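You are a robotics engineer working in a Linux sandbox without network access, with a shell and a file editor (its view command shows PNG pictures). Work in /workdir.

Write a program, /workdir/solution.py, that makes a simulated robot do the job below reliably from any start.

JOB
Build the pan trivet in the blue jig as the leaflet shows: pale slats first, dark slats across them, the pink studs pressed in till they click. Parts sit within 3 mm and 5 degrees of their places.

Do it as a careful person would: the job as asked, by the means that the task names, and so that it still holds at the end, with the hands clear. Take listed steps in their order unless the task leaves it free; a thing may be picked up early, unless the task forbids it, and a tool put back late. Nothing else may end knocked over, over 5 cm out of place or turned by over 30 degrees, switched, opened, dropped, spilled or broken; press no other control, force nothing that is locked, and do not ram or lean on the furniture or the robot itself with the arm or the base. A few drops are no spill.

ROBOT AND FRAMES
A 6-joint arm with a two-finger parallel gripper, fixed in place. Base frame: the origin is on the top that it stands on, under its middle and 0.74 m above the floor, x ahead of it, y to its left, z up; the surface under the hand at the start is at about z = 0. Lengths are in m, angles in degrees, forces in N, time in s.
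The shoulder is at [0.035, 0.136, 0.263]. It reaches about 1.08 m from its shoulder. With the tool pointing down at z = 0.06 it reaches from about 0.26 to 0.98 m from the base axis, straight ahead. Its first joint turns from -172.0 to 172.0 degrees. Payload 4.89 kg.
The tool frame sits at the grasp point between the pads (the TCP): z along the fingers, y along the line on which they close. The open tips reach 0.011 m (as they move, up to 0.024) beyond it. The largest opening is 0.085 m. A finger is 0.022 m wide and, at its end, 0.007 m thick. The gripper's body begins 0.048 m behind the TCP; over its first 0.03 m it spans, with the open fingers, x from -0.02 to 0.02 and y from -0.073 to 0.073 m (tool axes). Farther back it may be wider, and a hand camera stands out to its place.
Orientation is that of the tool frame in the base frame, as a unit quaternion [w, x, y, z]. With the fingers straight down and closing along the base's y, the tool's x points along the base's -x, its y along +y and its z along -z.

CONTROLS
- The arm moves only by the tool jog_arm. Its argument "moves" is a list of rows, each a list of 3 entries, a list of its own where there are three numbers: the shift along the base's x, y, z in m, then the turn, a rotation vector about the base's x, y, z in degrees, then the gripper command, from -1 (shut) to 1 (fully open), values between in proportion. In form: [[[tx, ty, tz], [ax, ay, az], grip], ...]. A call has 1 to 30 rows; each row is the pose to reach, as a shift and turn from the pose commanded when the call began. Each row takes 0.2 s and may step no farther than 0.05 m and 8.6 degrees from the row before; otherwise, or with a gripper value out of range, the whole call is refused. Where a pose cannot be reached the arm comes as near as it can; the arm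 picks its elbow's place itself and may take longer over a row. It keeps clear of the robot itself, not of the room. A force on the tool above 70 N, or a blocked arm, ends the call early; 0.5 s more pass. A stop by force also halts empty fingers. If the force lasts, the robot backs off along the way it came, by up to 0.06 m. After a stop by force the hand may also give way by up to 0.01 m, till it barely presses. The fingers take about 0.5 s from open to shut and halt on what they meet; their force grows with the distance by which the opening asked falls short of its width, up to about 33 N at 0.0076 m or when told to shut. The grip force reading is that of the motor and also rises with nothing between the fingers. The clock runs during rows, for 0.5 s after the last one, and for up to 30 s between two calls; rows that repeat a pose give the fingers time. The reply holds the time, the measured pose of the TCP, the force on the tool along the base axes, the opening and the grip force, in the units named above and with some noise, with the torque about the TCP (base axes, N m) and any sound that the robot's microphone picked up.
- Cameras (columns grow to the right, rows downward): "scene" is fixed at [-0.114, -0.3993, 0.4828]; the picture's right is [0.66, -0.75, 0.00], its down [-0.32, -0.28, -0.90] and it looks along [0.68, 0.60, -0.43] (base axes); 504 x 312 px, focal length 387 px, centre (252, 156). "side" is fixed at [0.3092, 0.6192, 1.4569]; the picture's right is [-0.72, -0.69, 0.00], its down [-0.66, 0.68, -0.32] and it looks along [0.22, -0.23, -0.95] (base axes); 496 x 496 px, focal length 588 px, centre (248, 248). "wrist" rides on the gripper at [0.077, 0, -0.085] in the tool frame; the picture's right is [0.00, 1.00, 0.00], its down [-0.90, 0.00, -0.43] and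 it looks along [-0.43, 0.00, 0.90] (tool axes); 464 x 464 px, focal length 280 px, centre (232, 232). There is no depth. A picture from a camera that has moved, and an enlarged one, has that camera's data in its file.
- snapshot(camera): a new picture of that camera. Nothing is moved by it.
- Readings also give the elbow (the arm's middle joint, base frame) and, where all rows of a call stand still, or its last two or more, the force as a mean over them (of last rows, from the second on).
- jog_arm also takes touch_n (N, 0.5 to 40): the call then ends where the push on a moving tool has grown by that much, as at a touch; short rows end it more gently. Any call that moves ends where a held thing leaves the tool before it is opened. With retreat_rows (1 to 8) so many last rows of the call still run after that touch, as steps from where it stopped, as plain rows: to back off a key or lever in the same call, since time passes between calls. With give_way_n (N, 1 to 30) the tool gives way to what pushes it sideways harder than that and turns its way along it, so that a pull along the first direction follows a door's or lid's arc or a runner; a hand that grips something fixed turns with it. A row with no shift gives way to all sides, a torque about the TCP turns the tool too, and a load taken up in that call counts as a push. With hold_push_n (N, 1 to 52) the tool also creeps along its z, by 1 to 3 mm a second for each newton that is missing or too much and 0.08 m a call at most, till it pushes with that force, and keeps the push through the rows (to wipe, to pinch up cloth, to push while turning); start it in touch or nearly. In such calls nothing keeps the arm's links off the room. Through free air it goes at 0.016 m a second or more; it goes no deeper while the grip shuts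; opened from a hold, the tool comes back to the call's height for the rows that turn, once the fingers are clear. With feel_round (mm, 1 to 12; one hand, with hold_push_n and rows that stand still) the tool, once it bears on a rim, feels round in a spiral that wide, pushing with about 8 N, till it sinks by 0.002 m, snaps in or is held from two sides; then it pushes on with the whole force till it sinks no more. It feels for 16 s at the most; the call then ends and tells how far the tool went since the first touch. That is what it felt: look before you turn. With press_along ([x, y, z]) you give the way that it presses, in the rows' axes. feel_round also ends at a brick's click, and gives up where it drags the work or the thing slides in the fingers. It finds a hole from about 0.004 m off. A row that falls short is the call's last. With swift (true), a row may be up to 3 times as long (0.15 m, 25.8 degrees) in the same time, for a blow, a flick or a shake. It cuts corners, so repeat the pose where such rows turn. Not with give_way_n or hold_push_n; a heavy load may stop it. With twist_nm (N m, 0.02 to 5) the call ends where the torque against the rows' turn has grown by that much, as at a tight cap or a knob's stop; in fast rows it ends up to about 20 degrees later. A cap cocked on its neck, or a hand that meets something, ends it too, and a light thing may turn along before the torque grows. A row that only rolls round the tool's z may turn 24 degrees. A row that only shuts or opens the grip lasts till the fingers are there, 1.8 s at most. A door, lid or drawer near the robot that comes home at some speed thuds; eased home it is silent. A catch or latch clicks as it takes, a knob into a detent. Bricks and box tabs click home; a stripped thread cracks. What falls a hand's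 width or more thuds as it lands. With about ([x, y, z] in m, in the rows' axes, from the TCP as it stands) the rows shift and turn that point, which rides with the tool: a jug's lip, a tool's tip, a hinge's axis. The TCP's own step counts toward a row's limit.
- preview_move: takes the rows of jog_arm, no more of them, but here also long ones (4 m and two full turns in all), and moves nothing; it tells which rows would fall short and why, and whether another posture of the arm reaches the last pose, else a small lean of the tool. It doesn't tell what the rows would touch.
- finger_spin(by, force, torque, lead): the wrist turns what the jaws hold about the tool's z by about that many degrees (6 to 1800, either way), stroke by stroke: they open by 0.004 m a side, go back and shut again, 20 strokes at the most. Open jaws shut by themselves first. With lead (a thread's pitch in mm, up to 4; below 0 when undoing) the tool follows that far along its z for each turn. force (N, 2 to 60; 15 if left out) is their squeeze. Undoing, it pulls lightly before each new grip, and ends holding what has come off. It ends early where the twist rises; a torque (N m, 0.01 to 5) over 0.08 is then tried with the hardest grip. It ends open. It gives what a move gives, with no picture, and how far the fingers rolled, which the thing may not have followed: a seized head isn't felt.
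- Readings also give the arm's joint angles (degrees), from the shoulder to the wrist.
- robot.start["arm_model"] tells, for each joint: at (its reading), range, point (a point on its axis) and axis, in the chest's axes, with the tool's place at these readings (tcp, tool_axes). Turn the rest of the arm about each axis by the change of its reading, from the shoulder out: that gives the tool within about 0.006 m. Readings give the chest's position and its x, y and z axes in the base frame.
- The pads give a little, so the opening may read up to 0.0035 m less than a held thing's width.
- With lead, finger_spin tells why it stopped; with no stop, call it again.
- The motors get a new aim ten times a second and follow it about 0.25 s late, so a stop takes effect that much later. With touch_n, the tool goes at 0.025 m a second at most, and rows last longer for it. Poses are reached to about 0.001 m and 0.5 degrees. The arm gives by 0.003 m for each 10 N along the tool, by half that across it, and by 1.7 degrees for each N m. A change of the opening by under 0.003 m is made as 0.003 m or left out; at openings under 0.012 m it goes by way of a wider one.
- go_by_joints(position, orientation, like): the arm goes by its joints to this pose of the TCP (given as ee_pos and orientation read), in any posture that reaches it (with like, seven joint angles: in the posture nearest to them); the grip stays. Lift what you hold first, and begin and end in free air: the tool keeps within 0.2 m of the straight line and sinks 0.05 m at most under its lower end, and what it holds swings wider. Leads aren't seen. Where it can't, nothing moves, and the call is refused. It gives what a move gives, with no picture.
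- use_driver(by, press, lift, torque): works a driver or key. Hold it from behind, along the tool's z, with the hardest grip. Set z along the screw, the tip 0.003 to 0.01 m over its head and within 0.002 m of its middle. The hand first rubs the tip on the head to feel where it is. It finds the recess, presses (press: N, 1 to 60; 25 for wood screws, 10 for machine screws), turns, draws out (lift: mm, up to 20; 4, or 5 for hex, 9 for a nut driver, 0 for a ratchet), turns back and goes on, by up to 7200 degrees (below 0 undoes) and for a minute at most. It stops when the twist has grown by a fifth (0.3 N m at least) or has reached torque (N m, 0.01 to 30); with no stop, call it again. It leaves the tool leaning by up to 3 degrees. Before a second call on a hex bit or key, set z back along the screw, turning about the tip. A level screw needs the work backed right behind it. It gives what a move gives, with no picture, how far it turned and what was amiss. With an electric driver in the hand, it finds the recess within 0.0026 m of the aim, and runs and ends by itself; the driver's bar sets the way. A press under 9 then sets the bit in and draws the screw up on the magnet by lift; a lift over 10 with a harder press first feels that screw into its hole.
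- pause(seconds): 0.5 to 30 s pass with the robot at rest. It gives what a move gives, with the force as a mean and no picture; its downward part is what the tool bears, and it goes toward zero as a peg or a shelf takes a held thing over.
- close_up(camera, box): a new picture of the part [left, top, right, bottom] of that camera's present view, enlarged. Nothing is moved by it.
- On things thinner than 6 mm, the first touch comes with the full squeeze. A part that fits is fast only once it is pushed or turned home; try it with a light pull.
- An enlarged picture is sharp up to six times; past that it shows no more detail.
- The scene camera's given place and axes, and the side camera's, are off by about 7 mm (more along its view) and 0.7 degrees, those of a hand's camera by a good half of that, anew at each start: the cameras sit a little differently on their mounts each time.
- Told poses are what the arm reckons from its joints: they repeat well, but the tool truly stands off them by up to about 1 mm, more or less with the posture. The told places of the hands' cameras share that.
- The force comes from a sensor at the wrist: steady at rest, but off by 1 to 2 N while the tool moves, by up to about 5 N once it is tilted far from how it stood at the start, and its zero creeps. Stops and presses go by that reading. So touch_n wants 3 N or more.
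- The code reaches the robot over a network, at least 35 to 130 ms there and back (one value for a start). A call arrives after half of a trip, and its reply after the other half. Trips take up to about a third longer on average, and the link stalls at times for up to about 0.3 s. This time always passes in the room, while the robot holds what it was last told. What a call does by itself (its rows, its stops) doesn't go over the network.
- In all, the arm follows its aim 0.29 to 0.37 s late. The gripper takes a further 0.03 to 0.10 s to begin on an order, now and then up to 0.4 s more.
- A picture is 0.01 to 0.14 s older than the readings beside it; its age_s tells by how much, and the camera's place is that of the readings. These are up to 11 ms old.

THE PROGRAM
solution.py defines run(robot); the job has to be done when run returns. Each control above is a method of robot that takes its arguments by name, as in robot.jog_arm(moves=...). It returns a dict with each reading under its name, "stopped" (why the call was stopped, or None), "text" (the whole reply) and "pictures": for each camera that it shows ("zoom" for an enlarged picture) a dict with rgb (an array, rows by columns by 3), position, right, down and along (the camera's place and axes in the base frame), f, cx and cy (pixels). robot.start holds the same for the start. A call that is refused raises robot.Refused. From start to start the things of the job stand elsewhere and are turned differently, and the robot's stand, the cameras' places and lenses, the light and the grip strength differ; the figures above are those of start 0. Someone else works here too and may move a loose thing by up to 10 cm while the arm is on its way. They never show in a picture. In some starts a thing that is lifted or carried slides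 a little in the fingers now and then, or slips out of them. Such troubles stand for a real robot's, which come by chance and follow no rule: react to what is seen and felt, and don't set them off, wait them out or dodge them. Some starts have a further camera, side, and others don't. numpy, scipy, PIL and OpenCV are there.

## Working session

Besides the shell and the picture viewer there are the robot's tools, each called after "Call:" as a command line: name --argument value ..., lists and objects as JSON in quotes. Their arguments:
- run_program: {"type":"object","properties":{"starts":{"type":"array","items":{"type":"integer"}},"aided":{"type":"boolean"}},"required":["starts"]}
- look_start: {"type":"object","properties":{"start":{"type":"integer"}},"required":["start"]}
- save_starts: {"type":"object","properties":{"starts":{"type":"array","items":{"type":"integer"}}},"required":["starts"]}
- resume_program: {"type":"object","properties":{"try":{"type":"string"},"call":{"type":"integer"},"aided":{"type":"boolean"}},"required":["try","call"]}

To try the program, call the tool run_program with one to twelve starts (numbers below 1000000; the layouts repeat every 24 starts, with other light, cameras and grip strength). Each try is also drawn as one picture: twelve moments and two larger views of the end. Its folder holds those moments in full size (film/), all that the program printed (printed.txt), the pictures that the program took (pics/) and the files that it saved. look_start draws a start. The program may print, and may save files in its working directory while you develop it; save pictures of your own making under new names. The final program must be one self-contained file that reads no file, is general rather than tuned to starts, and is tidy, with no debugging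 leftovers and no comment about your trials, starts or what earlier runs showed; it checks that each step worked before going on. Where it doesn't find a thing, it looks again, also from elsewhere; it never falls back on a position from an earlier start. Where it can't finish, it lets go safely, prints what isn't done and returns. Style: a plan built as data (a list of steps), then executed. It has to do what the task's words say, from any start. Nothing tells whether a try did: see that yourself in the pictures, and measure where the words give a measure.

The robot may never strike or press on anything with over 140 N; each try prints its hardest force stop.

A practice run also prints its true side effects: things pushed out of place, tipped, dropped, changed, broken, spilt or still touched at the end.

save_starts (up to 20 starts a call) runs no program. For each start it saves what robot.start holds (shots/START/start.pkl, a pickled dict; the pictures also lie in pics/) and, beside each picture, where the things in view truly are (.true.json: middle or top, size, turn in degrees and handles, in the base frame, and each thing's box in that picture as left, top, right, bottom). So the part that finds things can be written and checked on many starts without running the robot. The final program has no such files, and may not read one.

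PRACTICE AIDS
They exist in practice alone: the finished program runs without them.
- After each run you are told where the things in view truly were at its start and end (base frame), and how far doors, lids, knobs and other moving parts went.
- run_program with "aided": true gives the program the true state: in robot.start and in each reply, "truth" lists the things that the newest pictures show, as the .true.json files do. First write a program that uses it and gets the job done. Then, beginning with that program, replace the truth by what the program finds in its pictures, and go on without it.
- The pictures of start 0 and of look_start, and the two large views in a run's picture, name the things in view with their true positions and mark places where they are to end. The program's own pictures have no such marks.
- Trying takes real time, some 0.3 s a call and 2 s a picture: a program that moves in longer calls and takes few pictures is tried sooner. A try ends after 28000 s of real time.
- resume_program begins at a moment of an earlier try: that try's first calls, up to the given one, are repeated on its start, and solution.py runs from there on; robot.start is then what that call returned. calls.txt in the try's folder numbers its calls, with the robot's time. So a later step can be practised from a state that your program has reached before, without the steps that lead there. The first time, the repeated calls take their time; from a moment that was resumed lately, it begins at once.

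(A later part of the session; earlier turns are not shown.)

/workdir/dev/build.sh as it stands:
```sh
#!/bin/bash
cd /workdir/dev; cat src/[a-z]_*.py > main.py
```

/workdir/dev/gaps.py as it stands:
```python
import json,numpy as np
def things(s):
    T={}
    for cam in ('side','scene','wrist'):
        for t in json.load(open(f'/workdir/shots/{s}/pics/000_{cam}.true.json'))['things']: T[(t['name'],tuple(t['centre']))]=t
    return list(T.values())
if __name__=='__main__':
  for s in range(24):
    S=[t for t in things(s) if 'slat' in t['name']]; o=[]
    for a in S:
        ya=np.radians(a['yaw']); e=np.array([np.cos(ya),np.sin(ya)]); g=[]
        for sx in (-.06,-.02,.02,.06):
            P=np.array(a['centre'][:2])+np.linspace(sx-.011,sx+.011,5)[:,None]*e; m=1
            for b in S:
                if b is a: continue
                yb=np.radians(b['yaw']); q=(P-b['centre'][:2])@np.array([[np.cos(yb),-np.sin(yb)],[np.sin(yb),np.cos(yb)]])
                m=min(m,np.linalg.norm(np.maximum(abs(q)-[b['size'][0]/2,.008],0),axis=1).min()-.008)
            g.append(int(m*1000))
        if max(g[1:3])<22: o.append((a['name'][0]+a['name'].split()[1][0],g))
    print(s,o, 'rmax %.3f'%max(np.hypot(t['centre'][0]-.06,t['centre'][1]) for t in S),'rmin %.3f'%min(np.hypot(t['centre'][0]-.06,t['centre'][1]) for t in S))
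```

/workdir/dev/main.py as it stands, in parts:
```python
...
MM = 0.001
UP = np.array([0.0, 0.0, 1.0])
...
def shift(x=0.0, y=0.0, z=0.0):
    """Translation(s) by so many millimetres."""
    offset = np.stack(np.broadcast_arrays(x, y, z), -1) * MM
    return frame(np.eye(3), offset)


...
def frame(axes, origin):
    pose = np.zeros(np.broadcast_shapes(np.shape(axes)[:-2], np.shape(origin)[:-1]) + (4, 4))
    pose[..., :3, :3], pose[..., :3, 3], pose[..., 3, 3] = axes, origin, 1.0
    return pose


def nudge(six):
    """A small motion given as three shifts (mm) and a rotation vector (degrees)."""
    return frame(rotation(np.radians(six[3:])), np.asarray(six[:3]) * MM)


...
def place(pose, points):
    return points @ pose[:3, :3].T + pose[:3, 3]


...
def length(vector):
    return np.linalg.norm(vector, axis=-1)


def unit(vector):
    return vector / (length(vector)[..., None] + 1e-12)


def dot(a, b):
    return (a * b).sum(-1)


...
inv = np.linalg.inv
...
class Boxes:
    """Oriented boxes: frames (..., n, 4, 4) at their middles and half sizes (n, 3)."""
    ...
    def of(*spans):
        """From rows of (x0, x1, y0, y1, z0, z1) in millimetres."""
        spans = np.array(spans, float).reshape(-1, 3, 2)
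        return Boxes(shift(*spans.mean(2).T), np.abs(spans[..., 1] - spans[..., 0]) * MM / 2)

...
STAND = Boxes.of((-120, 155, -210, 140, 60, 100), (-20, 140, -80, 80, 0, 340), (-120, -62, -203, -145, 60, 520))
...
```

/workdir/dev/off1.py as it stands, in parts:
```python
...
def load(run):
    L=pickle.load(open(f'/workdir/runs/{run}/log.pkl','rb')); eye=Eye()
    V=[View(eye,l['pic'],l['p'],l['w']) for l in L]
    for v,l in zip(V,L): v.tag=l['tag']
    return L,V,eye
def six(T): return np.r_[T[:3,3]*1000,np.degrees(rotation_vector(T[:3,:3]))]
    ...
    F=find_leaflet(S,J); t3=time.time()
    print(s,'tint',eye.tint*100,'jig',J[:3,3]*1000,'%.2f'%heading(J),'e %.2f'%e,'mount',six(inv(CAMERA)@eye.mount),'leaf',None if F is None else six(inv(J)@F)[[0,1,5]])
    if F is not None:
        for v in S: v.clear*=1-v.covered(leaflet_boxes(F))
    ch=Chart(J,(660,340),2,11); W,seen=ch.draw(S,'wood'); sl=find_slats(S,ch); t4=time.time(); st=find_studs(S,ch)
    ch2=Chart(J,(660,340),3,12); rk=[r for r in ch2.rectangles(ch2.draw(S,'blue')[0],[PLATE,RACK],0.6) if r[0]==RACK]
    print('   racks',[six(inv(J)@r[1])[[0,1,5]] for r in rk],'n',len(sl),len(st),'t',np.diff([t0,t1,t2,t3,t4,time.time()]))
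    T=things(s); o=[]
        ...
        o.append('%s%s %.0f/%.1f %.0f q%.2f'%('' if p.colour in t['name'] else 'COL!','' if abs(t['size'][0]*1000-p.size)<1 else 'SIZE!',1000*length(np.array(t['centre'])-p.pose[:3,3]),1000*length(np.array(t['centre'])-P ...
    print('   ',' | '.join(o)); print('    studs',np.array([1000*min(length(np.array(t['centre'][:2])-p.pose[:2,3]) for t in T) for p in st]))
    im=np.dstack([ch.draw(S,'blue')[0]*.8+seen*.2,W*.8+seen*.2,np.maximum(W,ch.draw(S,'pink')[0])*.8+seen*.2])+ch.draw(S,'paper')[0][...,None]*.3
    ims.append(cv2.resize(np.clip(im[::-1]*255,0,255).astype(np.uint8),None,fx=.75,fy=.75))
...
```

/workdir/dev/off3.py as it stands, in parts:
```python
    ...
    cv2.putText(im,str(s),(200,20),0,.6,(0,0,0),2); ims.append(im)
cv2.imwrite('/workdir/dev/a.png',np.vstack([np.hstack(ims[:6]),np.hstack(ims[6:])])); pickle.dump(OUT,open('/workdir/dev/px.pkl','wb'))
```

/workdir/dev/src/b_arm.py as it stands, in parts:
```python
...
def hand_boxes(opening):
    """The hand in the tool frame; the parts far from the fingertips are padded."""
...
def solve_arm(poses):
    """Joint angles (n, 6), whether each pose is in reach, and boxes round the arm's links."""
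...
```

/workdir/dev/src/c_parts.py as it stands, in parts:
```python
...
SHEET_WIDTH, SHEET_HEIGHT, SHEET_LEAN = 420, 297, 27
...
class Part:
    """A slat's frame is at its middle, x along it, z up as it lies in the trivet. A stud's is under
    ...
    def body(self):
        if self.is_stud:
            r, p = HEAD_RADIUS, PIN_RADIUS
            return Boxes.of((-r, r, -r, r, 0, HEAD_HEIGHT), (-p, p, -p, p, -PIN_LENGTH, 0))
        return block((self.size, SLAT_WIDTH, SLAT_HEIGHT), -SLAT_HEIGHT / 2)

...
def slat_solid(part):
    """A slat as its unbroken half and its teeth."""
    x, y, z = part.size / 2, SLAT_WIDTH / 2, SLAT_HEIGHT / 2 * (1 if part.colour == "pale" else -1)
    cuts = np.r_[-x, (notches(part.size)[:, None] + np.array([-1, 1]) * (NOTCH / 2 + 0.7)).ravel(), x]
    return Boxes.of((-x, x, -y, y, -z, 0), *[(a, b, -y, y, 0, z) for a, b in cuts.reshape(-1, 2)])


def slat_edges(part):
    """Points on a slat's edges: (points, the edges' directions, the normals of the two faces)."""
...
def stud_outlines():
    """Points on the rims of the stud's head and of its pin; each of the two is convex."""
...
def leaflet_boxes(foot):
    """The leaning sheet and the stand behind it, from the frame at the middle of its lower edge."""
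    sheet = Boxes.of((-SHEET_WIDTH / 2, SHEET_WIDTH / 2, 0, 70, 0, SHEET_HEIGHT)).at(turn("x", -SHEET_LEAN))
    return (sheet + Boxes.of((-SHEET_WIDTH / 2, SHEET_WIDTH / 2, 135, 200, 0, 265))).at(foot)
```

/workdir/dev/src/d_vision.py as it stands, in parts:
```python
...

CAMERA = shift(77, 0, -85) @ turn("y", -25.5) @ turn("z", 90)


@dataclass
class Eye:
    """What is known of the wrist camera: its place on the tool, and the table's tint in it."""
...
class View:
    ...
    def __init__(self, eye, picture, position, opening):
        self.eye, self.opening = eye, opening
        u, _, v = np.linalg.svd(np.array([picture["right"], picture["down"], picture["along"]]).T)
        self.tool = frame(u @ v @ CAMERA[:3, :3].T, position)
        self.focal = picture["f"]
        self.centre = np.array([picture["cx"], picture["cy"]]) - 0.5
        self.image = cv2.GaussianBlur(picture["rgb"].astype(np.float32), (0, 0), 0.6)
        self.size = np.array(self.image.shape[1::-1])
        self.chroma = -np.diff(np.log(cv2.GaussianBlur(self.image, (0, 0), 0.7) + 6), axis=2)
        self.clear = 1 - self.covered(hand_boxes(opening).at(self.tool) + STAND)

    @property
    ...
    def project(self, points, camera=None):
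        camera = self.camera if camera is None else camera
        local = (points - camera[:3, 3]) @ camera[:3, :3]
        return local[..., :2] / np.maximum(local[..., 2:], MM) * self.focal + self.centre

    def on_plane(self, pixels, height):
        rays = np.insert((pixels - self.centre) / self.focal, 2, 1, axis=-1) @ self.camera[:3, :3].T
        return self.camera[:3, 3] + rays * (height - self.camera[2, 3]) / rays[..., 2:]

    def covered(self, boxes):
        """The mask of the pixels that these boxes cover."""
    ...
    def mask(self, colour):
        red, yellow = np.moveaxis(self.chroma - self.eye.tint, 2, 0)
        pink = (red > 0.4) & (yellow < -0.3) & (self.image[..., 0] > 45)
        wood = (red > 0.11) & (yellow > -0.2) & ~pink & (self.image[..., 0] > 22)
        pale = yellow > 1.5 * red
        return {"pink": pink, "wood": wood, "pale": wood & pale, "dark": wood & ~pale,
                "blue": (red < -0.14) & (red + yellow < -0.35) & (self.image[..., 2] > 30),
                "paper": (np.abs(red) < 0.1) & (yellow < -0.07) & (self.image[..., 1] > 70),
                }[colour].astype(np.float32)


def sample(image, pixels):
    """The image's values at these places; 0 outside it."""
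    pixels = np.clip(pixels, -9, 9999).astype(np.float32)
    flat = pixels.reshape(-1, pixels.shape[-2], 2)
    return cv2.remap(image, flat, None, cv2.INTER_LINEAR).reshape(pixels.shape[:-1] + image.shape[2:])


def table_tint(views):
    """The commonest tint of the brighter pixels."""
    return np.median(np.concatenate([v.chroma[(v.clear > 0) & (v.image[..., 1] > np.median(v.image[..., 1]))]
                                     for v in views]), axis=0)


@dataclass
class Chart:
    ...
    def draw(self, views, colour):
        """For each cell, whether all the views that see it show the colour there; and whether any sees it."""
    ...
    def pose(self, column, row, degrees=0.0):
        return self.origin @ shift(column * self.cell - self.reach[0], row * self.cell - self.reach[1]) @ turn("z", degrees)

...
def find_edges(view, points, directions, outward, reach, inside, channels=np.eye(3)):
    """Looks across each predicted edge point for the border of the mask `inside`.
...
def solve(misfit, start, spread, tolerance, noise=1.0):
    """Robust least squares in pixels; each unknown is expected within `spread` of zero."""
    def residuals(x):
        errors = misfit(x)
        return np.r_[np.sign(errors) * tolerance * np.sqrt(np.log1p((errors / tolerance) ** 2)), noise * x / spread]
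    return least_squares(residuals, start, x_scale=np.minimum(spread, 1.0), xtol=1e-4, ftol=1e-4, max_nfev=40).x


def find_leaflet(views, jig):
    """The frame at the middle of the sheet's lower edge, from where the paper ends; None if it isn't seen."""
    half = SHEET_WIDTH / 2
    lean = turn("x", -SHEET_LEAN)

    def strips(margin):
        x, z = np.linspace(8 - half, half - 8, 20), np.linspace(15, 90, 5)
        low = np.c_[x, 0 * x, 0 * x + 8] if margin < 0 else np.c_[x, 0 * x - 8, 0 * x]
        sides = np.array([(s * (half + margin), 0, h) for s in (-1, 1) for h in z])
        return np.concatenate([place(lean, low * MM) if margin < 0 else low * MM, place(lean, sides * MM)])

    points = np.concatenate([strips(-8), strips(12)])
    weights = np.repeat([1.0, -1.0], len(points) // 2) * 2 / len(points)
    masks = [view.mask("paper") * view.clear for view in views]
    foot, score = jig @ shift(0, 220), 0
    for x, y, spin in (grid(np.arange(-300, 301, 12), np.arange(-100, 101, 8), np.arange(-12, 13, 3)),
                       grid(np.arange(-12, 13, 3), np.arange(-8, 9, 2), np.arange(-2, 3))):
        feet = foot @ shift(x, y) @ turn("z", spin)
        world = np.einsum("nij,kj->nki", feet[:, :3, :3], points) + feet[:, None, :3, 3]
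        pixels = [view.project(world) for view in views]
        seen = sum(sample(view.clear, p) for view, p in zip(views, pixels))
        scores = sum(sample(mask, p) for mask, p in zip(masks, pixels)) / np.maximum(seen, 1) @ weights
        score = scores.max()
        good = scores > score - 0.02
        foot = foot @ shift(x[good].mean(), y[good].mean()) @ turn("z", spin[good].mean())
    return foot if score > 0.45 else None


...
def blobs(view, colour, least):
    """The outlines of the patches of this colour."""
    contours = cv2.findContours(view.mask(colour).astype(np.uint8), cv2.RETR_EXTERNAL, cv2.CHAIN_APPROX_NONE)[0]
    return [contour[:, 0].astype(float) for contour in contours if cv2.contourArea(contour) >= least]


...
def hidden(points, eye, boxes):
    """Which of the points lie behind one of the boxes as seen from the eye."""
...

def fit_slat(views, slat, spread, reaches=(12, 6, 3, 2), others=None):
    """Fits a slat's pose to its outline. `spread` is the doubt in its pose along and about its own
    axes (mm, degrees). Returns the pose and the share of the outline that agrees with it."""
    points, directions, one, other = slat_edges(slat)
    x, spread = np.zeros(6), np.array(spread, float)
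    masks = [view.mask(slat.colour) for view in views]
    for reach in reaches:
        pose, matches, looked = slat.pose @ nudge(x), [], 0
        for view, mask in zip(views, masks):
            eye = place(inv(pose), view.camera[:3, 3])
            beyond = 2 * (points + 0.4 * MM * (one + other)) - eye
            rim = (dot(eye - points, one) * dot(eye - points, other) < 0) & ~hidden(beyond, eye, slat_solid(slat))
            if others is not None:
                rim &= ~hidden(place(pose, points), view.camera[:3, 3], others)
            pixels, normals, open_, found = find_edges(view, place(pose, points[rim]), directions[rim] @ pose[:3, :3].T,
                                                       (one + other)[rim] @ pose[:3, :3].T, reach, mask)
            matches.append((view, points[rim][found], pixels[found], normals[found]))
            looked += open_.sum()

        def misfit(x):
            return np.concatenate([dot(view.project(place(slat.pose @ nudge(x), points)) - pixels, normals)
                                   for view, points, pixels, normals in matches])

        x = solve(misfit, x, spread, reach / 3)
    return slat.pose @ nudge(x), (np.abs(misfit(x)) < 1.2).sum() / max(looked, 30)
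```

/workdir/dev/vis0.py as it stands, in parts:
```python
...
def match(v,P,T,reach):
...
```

View /workdir/dev/b.png

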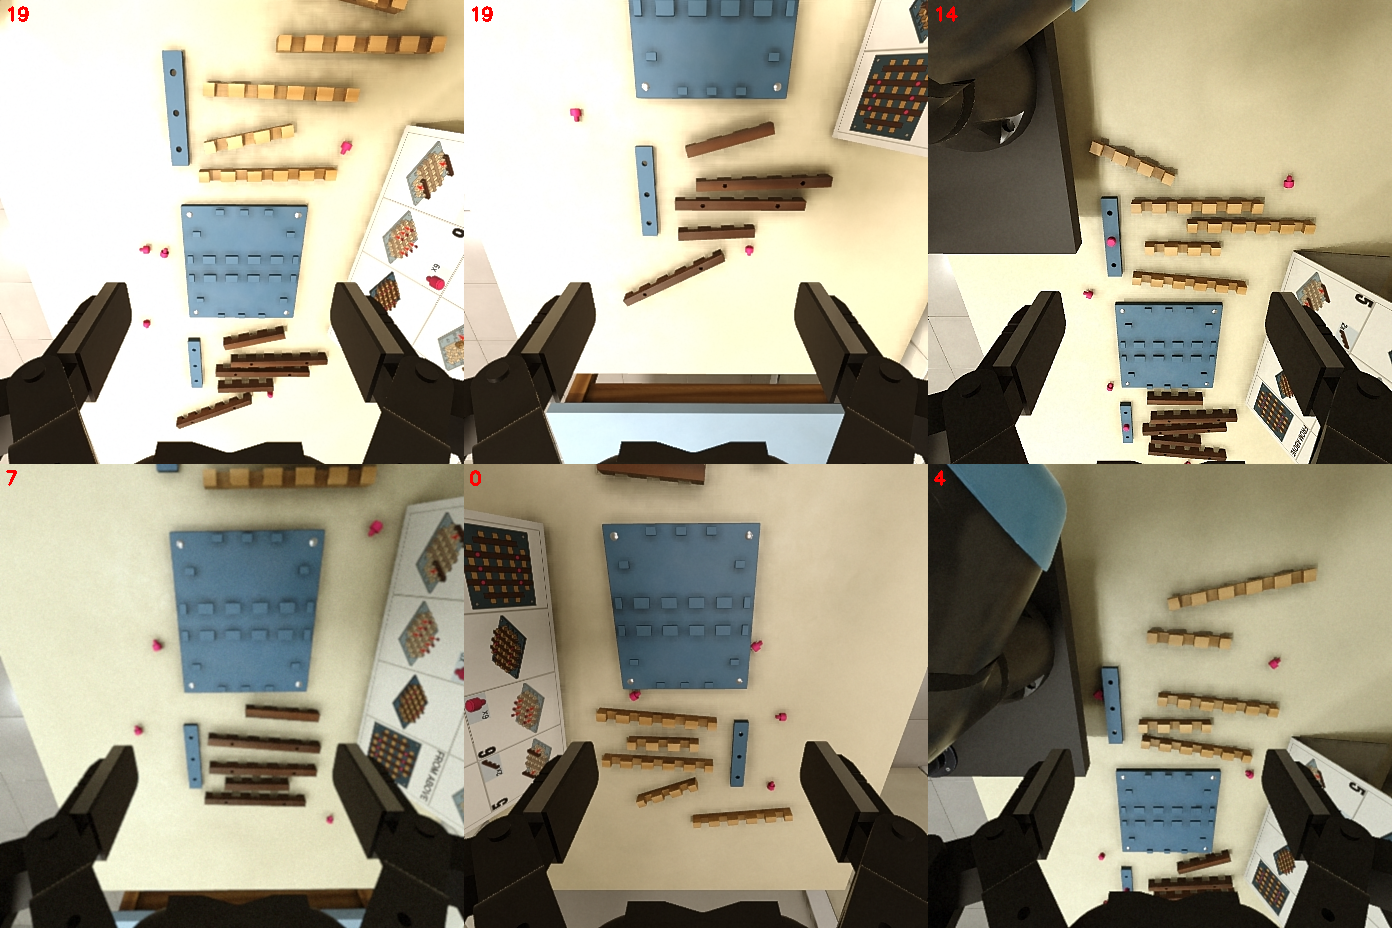

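View /workdir/dev/a.png

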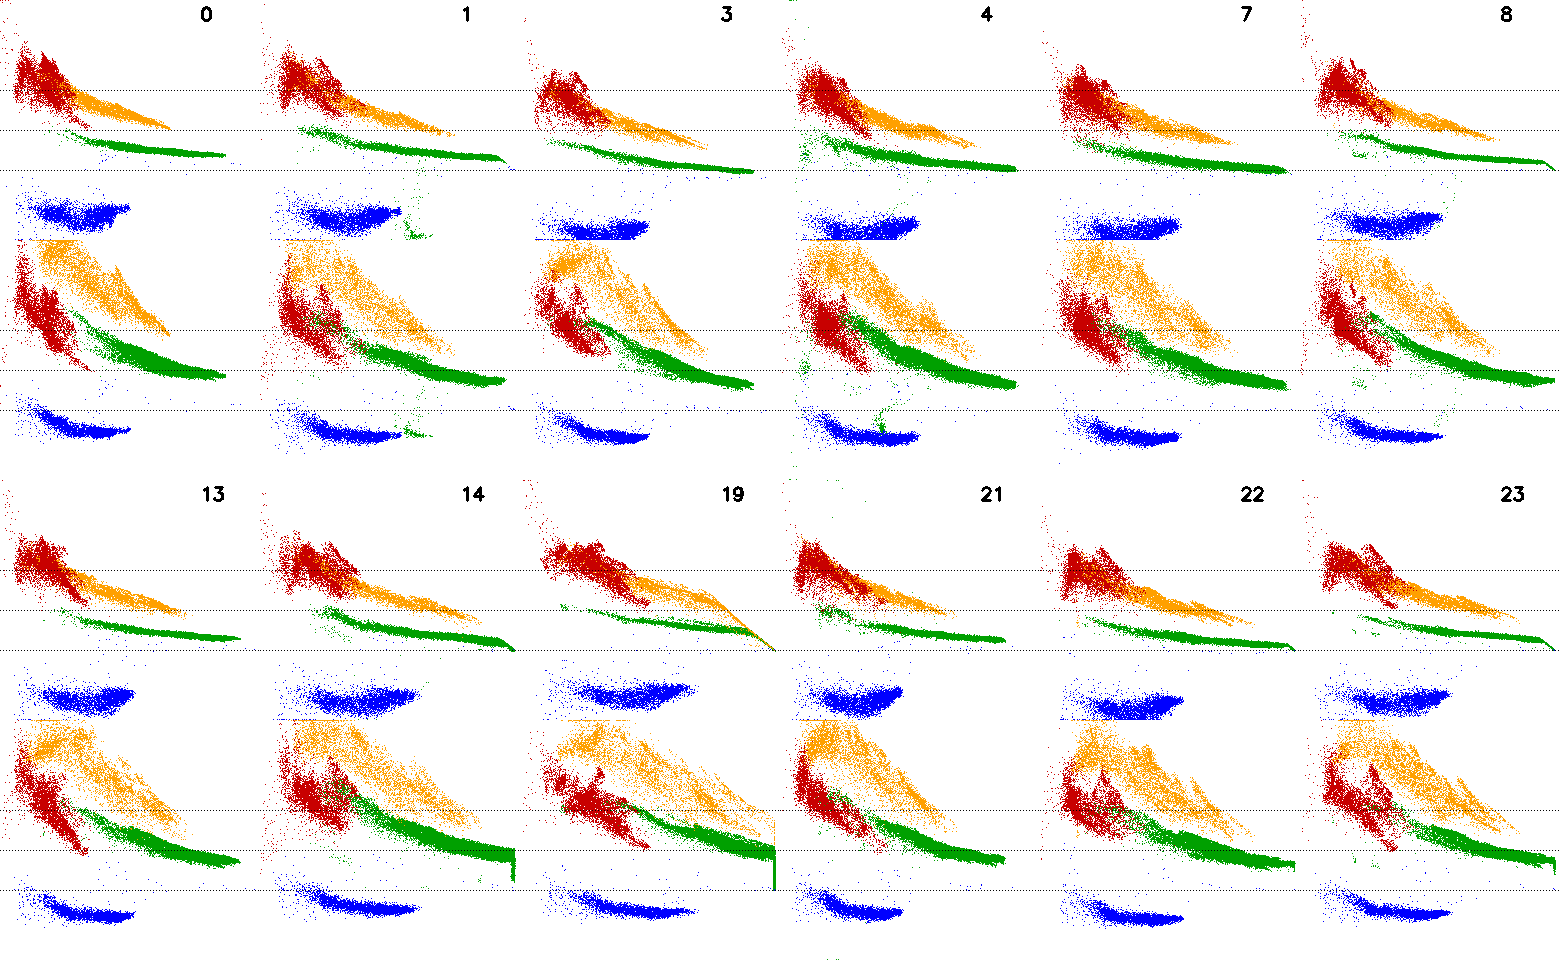

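```bash
cd /workdir; cat > dev/off4.py <<'E'
from off1 import *
OUT=pickle.load(open('/workdir/dev/px.pkl','rb')); ims=[]
def ab(x):
    l=np.log(x+6); return -np.diff(l,axis=1)-np.array([13,38])/(np.maximum(x[:,1:2],45)+30)
for s,X in OUT.items():
    t=X['table']; t=t[(t.max(1)<248)&(t[:,1]>90)]; tint=np.median(ab(t),0); print(s,tint*100,end='; ')
    im=np.full((300,260,3),255,np.uint8)
    for k,c in (('pale',(0,160,255)),('dark',(0,0,200)),('table',(0,160,0)),('blue',(255,0,0))):
        x=X[k][::max(1,len(X[k])//(60000 if k=='table' else 4000))]; q=ab(x)-tint
        im[np.clip(150-q[:,1]*250,0,299).astype(int),np.clip(100+q[:,0]*400,0,259).astype(int)]=c
    im[150,::3]=0; im[125,::3]=0; im[::3,100]=0; im[::3,130]=0
    cv2.putText(im,str(s),(10,20),0,.6,(0,0,0),2); ims.append(im)
cv2.imwrite('/workdir/dev/a.png',np.vstack([np.hstack(ims[:6]),np.hstack(ims[6:])]))
E
python3 dev/off4.py
```

```text
0 [2.3 2. ]; 1 [1.4 0.1]; 3 [-5.4 -1.6]; 4 [-3.8 -1.2]; 7 [-4.4 -0.8]; 8 [-0.7  0.7]; 13 [ 0.9 -0.3]; 14 [0.2 5. ]; 19 [4.7 8.6]; 21 [0.2 0.2]; 22 [-2.4 -0.9]; 23 [0.7 1.3]; 
```

View /workdir/dev/a.png

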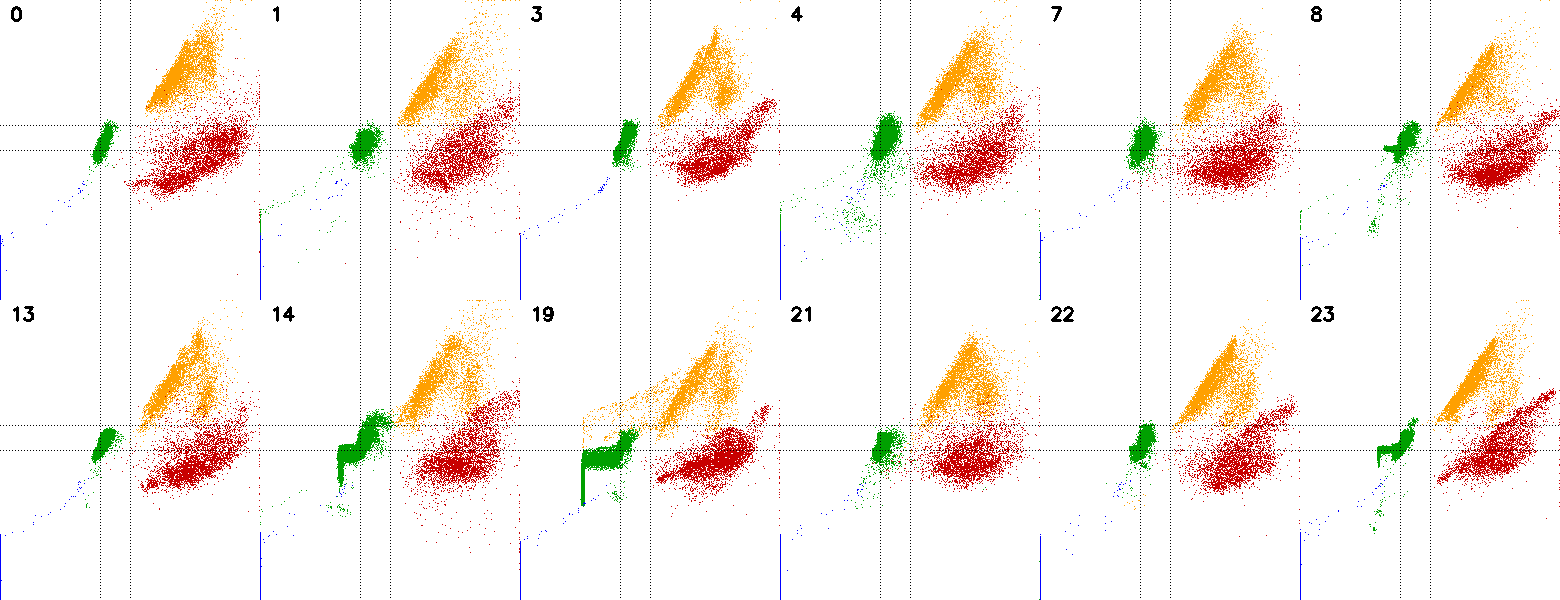

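```bash
cd /workdir; python3 - <<'E'
s=open('/workdir/dev/src/d_vision.py').read()
s=s.replace('''        self.chroma = -np.diff(np.log(cv2.GaussianBlur(self.image, (0, 0), 0.7) + 6), axis=2)
''','''        smooth = cv2.GaussianBlur(self.image, (0, 0), 0.7)
        shade = np.array([13, 38], np.float32) / (np.maximum(smooth[..., 1:2], 45) + 30)
        self.chroma = -np.diff(np.log(smooth + 6), axis=2) - shade
''')
old=s[s.index("        red, yellow = np.moveaxis"):s.index("def sample(")]
new='''        """Where the picture shows this colour. The tints are taken against the table's in like shade."""
        red, yellow = np.moveaxis(self.chroma - self.eye.tint, 2, 0)
        r, g, b = np.moveaxis(self.image, 2, 0)
        pink = (red > 0.3) & (yellow < -0.5) & (r > 45)
        wood = ((red > 0.08) & (yellow > -0.25) & (r > 22)) | ((r > 250) & (yellow > 0.07))
        pale = yellow > 0.5 * red
        return {"pink": pink, "wood": wood, "pale": wood & pale, "dark": wood & ~pale,
                "blue": (red < -0.18) & (red + yellow < -0.5) & (b > 30),
                "paper": (np.abs(red + 0.02) < 0.09) & (yellow < -0.06) & (g > 60),
                }[colour].astype(np.float32)


'''
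s=s.replace(old,new)
old=s[s.index('def table_tint'):s.index("@dataclass\nclass Chart")]
new='''def table_tint(views):
    """The commonest tint of the pixels that are bright but not burnt out."""
    return np.median(np.concatenate([v.chroma[(v.clear > 0) & (v.image[..., 1] > 100) & (v.image.max(2) < 248)]
                                     for v in views]), axis=0)


'''
s=s.replace(old,new)
s=s.replace("    return foot if score > 0.45 else None","    DEBUG['leaf']=score\n    return foot if score > 0.3 else None").replace("CAMERA = shift(77","DEBUG={}\nCAMERA = shift(77")
open('/workdir/dev/src/d_vision.py','w').write(s)
s=open('/workdir/dev/off1.py').read()
s=s.replace("'leaf',None","'leaf %.2f'%DEBUG['leaf'],None").replace("    if F is not None:\n","    pm=ch.__class__(J,(660,340),2,0); pap=np.mean([pm.draw([v],'paper')[0] for v in S],0)\n    if F is not None:\n").replace("ch.draw(S,'paper')[0][...,None]*.3","pap[...,None]*.8").replace("[six(inv(J)@r[1])[[0,1,5]] for r in rk]","len(rk)")
s=s.replace("print('   ',' | '.join(o)); print('    studs',np.array([1000*min(length(np.array(t['centre'][:2])-p.pose[:2,3]) for t in T) for p in st]))","print('   ',[x for x in o if '!' in x],sorted(x[-4:] for x in o)[:3],max(float(x.split('/')[1].split()[0]) for x in o))")
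open('/workdir/dev/off1.py','w').write(s)
E
dev/build.sh; python3 dev/off1.py 0,1,3,4,7,8,13,14,19,21,22,23
```

```text
0 tint [2.3 2. ] jig [625.7 223.3  -0.1] -134.90 e 0.15 mount [-1.2  2.6  3.6  0.1 -0.1  0.1] leaf 0.97 [-82.8 210.3  -6.7]
   racks 2 n 10 6 t [0.8 0.2 0.2 1.8 0.6]
    [] ['0.88', '0.89', '0.93'] 1.6
1 tint [1.5 0.3] jig [ 555.2 -222.3   -0. ] -45.18 e 0.10 mount [ 1.8 -1.  -3.5  0.5  0.1  0.1] leaf 1.00 [-57.6 204.2  -3.3]
   racks 2 n 10 6 t [0.7 0.2 0.2 1.7 0.6]
    [] ['0.90', '0.94', '0.96'] 1.1
3 tint [-5.3 -1.6] jig [ 589.4 -258.6   -0. ] -45.03 e 0.20 mount [-2.8 -5.3 -2.8  0.   0.1 -0. ] leaf 1.00 [-60.6 232.8   2.4]
   racks 2 n 10 6 t [0.7 0.2 0.2 1.7 0.6]
    [] ['0.82', '0.86', '0.87'] 1.5
4 tint [-3.9 -1.4] jig [ 284.8 -399.5   -0.1] -90.11 e 0.14 mount [-2.5 -2.4 -6.2  0.2 -0.5  0.2] leaf 1.00 [ 16.2 215.1  -4.8]
   racks 3 n 10 6 t [0.7 0.2 0.2 1.7 0.6]
    [] ['0.82', '0.86', '0.90'] 1.0
7 tint [-4.4 -0.9] jig [ 590.5 -187.9   -0. ] -44.93 e 0.21 mount [-1.1 -0.5 -1.  -0.3 -0.1  0.5] leaf 1.00 [ 64.3 215.9   0.2]
   racks 2 n 10 6 t [0.7 0.2 0.2 1.7 0.6]
    [] ['0.74', '0.77', '0.87'] 1.9
8 tint [-0.6  0.7] jig [ 284.6 -500.8   -0. ] -89.95 e 0.14 mount [ 1.5  1.7 -6.5  0.5 -0.2  0.3] leaf 1.00 [131.1 207.1   4.5]
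   racks 2 n 10 6 t [0.7 0.2 0.2 1.8 0.7]
    [] ['0.82', '0.88', '0.90'] 1.4
13 tint [ 0.8 -0.5] jig [ 555.6 -293.3   -0. ] -44.99 e 0.19 mount [0.5 2.7 8.1 0.2 0.1 0. ] leaf 0.96 [ 56.1 224.9   2.7]
   racks 2 n 10 6 t [0.7 0.2 0.2 1.7 0.6]
    [] ['0.73', '0.84', '0.88'] 1.5
14 tint [-0.   4.2] jig [ 284.7 -499.9    0. ] -90.03 e 0.10 mount [-2.9 -3.4  2.8  0.2  0.1 -0.1] leaf 1.00 [-24.2 206.9  -4.2]
   racks 2 n 10 6 t [0.7 0.2 0.2 1.6 0.6]
    [] ['0.81', '0.84', '0.92'] 1.1
19 tint [4.3 6.3] jig [ 625.  -221.9   -0. ] -44.93 e 0.18 mount [ 0.5 -0.3  1.  -0.3 -0.  -0.2] leaf 0.97 [-37.1 211.6  -7.3]
   racks 2 n 10 6 t [0.7 0.2 0.2 1.7 0.6]
    [] ['0.79', '0.79', '0.80'] 1.8
21 tint [0.2 0.5] jig [ 624.9 -222.3    0. ] -44.85 e 0.19 mount [ 2.9  2.3  9.4 -0.3 -0.1  0.1] leaf 0.98 [ 91.2 202.   -0.1]
   racks 2 n 10 6 t [0.7 0.2 0.2 1.7 0.6]
    [] ['0.62', '0.83', '0.83'] 3.1
22 tint [-2.5 -1.1] jig [ 591. -187.   -0.] -45.03 e 0.18 mount [ 3.4  2.3 -2.3 -0.4  0.   0.1] leaf 0.96 [101.9 221.3  -3.5]
   racks 2 n 10 6 t [0.7 0.2 0.2 1.7 0.6]
    [] ['0.71', '0.82', '0.86'] 1.1
23 tint [0.8 1.4] jig [ 555.  -293.1   -0. ] -44.88 e 0.14 mount [ 2.  -3.8  4.4  0.   0.5  0.4] leaf 1.00 [-85.4 218.   -1.7]
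   racks 2 n 10 6 t [0.7 0.2 0.2 1.8 0.6]
    [] ['0.41', '0.86', '0.88'] 11.8
```

View /workdir/dev/a.png

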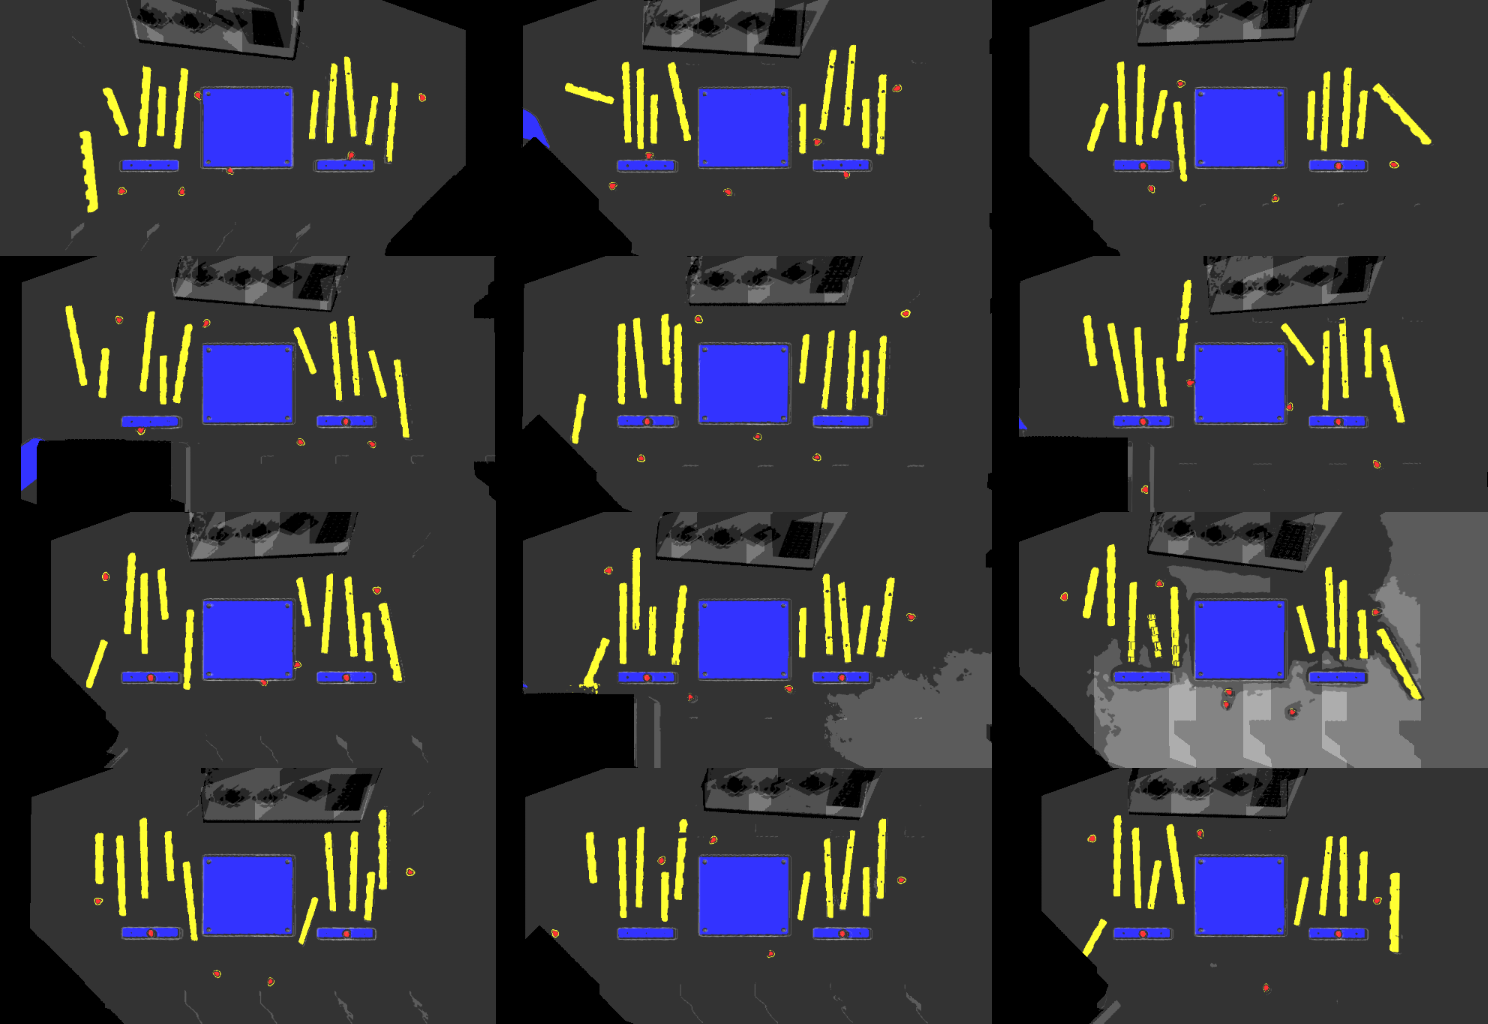

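```bash
cd /workdir
python3 - <<'E'
s=open('/workdir/dev/src/d_vision.py').read()
s=s.replace("    DEBUG['leaf']=score\n    return foot if score > 0.3 else None","    return foot if score > 0.5 else None").replace("DEBUG={}\n","")
s=s.replace("        self.clear = 1 - self.covered(hand_boxes(opening).at(self.tool) + STAND)\n",
"""        links = solve_arm(self.tool[None])[2]
        self.clear = 1 - self.covered(hand_boxes(opening).at(self.tool) + STAND + Boxes(links.frames[0, :1], links.halves[:1]))
""")
s=s[:s.index("def fit_slat(")]
s+='''def slat_rim(slat, eye):
    """The slat's outline as seen from a point in its own frame: (points, directions, outward)."""
    points, directions, one, other = slat_edges(slat)
    beyond = 2 * (points + 0.4 * MM * (one + other)) - eye
    rim = (dot(eye - points, one) * dot(eye - points, other) < 0) & ~hidden(beyond, eye, slat_solid(slat))
    return points[rim], directions[rim], (one + other)[rim]


def stud_rim(eye):
    """The stud's outline as seen from a point in its own frame: (points, directions, outward)."""
    axes = np.linalg.svd(eye[None])[2]

    def flat(points):
        local = (points - eye) @ axes.T
        return (local[:, 1:] / local[:, :1] * length(eye) / MM).astype(np.float32)

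    hulls = [body[cv2.convexHull(flat(body), returnPoints=False)[:, 0]] for body in stud_outlines()]
    rows = []
    for hull, other in (hulls, hulls[::-1]):
        runs = np.roll(hull, -1, 0) - hull
        ends = np.cumsum(length(np.diff(flat(np.vstack([hull, hull[:1]])), axis=0)))
        at = np.interp(np.arange(0, ends[-1], 0.7), np.r_[0, ends], np.arange(len(hull) + 1))
        i = at.astype(int) % len(hull)
        points = hull[i] + runs[i] * (at % 1)[:, None]
        shown = [cv2.pointPolygonTest(flat(other), p.tolist(), True) < -0.6 for p in flat(points)]
        rows.append(np.stack([points, unit(runs[i]), unit(points - hull.mean(0))])[:, shown])
    return np.concatenate(rows, axis=1)


def track(views, part, spread, reaches, others=None):
    """Fits a part's pose to its outline. `spread` is the doubt in the pose along and about the part's
    own axes (mm, degrees). Returns the pose and the share of the outline that agrees with it."""
    x, spread = np.zeros(6), np.array(spread, float)
    masks = [view.mask(part.colour) for view in views]
    for reach in reaches:
        pose, matches, looked = part.pose @ nudge(x), [], 0
        for view, mask in zip(views, masks):
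            eye = place(inv(pose), view.camera[:3, 3])
            rim = np.array(stud_rim(eye) if part.is_stud else slat_rim(part, eye))
            if others is not None:
                rim = rim[:, ~hidden(place(pose, rim[0]), view.camera[:3, 3], others)]
            if rim.size:
                pixels, normals, open_, found = find_edges(view, place(pose, rim[0]), *rim[1:] @ pose[:3, :3].T, reach, mask)
                matches.append((view, rim[0, found], pixels[found], normals[found]))
                looked += open_.sum()
        if sum(len(match[1]) for match in matches) < 12:
            return part.pose, 0.0

        def misfit(x):
            return np.concatenate([dot(view.project(place(part.pose @ nudge(x), points)) - pixels, normals)
                                   for view, points, pixels, normals in matches])

        x = solve(misfit, x, spread, reach / 3)
    return part.pose @ nudge(x), (np.abs(misfit(x)) < 1.3).sum() / max(looked, 30)


def stud_frame(origin, axis, across=UP):
    """A stud's frame with this axis, its x as near to `across` as can be."""
    y = unit(np.cross(axis, across + [1e-4, 0, 0]))
    return frame(np.stack([np.cross(y, axis), y, axis], -1), origin)


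def fit_stud(view, near, axes):
    """The pose of the stud that shows nearest to this point, and how well it fits.

    Each of the trial axes is compared with the patch by its widths; the best few are refined."""
    outlines = blobs(view, "pink", (4 * MM * view.focal / length(near - view.camera[:3, 3])) ** 2)
    if not outlines:
        return None, 0.0
    outline = min(outlines, key=lambda o: length(o.mean(0) - view.project(near)))
    camera = view.camera[:3, 3]
    ray = view.on_plane(outline.mean(0), camera[2] - 1) - camera
    ray = unit(ray) * length(near - camera)
    trials = stud_frame(camera + ray, axes)
    a = np.linspace(0, 2 * np.pi, 48, endpoint=False)
    ways = np.stack([np.cos(a), np.sin(a)])
    middle = view.project(camera + ray)
    seen, ranked = ((outline - middle) @ ways).max(0), []
    for pose in trials:
        widths = ((view.project(place(pose, stud_outlines().reshape(-1, 3))) - middle) @ ways).max(0)
        terms = np.c_[widths, ways.T]
        scale, du, dv = fitted = np.linalg.lstsq(terms, seen, rcond=None)[0]
        across = view.camera[:3, :2] @ [du, dv] * (ray @ view.camera[:3, 2]) / view.focal
        ranked.append((np.abs(terms @ fitted - seen).mean(), frame(pose[:3, :3], camera + (ray + across) / scale)))
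    ranked.sort(key=lambda item: item[0])
    fits = [track([view], Part("pink", 0, pose), (9, 9, 9, 12, 12, 0.01), (8, 4, 3)) for _, pose in ranked[:2]]
    return max(fits, key=lambda fit: fit[1])
'''
open('/workdir/dev/src/d_vision.py','w').write(s)
s=open('/workdir/dev/src/c_parts.py').read()
s=s.replace("Boxes.of((-SHEET_WIDTH / 2, SHEET_WIDTH / 2, 135, 200, 0, 265))","Boxes.of((-half, half, 70, 135, 0, 135), (-half, half, 135, 200, 0, 265))").replace('''    sheet = Boxes.of((-SHEET_WIDTH / 2, SHEET_WIDTH / 2, 0, 70''','''    half = SHEET_WIDTH / 2
    sheet = Boxes.of((-half, half, 0, 70''')
open('/workdir/dev/src/c_parts.py','w').write(s)
E
dev/build.sh; cat > dev/off5.py <<'E'
from off1 import *
D=pickle.load(open('/workdir/dev/cal.pkl','rb'))
def draw(v,part,im,col=(0,255,0)):
    eye=place(inv(part.pose),v.camera[:3,3]); P=(stud_rim(eye) if part.is_stud else slat_rim(part,eye))[0]
    for u in v.project(place(part.pose,P)): cv2.circle(im,tuple(np.round(u*16).astype(int)),14,col,-1,cv2.LINE_AA,4)
def sheet(ims,cols=4,sc=.8):
    while len(ims)%cols: ims.append(ims[0]*0)
    cv2.imwrite('/workdir/dev/a.png',cv2.resize(np.vstack([np.hstack(ims[i:i+cols]) for i in range(0,len(ims),cols)])[:,:,::-1],None,fx=sc,fy=sc,interpolation=cv2.INTER_AREA))
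if __name__=='__main__':
  ims=[]; a=np.radians(np.arange(0,360,10)); AX=np.r_[np.c_[np.cos(a),np.sin(a),0*a],[UP,-UP]]
  for run,idx in (('012_start22',(0,2,3,5,6)),('011_start22',(0,1,2,3,4))):
    L,V,eye=load(run); J,eye.mount=D[22]; eye.tint=np.array([-.025,-.011])
    for i in idx:
        v=V[i]; near=v.camera[:3,3]+0.15*v.camera[:3,2]; near=v.on_plane(np.array([232.,232]),v.tool[2,3]-.05)
        t=time.time(); P,q=fit_stud(v,near,AX); t=time.time()-t
        T=min([t for t in L[i]['truth'] if 'stud' in t['name']],key=lambda t:length(np.array(t['centre'])-P[:3,3]))
        print(v.tag,place(P,np.array([0,0,.001]))*1000,P[:3,2]*100,'q%.2f t%.2f'%(q,t),T['centre'],T['tilt'])
        im=L[i]['pic']['rgb'].copy(); draw(v,Part('pink',0,P),im); ims.append(im)
  sheet(ims,5,.65)
E
python3 dev/off5.py
```

```text
pre0 [ 529.5 -348.5    6.5] [99.9 -5.2  1.4] q0.98 t0.04 [0.53, -0.349, 0.008] 90
pre [ 431.2 -322.7    7.3] [100.    0.2   0.4] q0.82 t0.04 [0.431, -0.323, 0.007] 90
held [ 431.2 -330.3   44.8] [  5.9 -10.6 -99.3] q0.43 t0.05 [0.427, -0.364, 0.051] 86
released [ 522.9 -199.3   41.9] [-66.  -75.   -3.4] q0.97 t0.05 [0.522, -0.199, 0.042] 90
prepress [ 521.5 -199.9   45.3] [-35.2 -47.7 -80.5] q0.82 t0.05 [0.522, -0.199, 0.042] 90
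pre [ 703.6 -442.2   14.4] [-3.3 -2.7 99.9] q1.00 t0.04 [0.704, -0.442, 0.013] 0
held [ 708.3 -437.1   68. ] [ -8.4  -1.7 -99.6] q0.57 t0.05 [0.703, -0.442, 0.073] 1
hover [ 582.  -263.1   39.4] [ 68.  -72.3 -12.1] q0.53 t0.05 [0.577, -0.258, 0.049] 1
released [ 577.  -257.9   36.3] [-3.3  2.7 99.9] q0.71 t0.04 [0.577, -0.258, 0.036] 0
prepress [ 576.6 -258.1   37.2] [-2.8 -2.  99.9] q1.00 t0.04 [0.577, -0.258, 0.036] 0
```

View /workdir/dev/a.png

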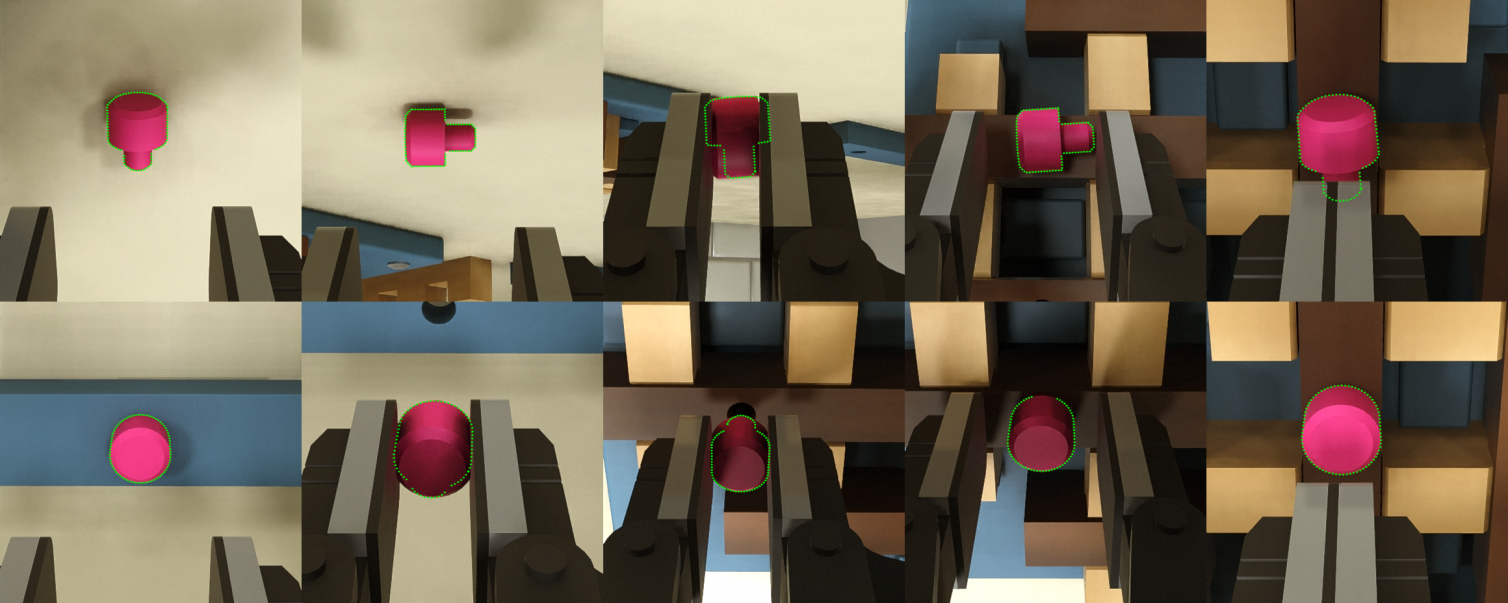

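```bash
cd /workdir; cat > dev/off6.py <<'E'
from off5 import *
ims=[]; sc=np.full((464,464,3),255,np.uint8)
for run,idx in (('012_start22',(3,6)),('011_start22',(1,2,3))):
    L,V,eye=load(run); eye.tint=np.array([-.025,-.011])
    for i in idx:
        v=V[i]; q=(v.chroma-eye.tint).reshape(-1,2); sc[np.clip(150-q[:,1]*200,0,463).astype(int),np.clip(100+q[:,0]*200,0,463).astype(int)]=L[i]['pic']['rgb'].reshape(-1,3)
        r,y=np.moveaxis(v.chroma-eye.tint,2,0)
        ims.append(np.dstack([(r-y>0.75)&(r>0.35)&(v.image[...,0]>25),v.mask('pink'),v.clear*.3]).__mul__(255).astype(np.uint8))
sc[150,::3]=0; sc[250,::3]=0; sc[::3,100]=0; sc[::3,200]=0
sheet(ims+[sc],3,.9)
E
python3 dev/off6.py
```

```text
(no output)
```

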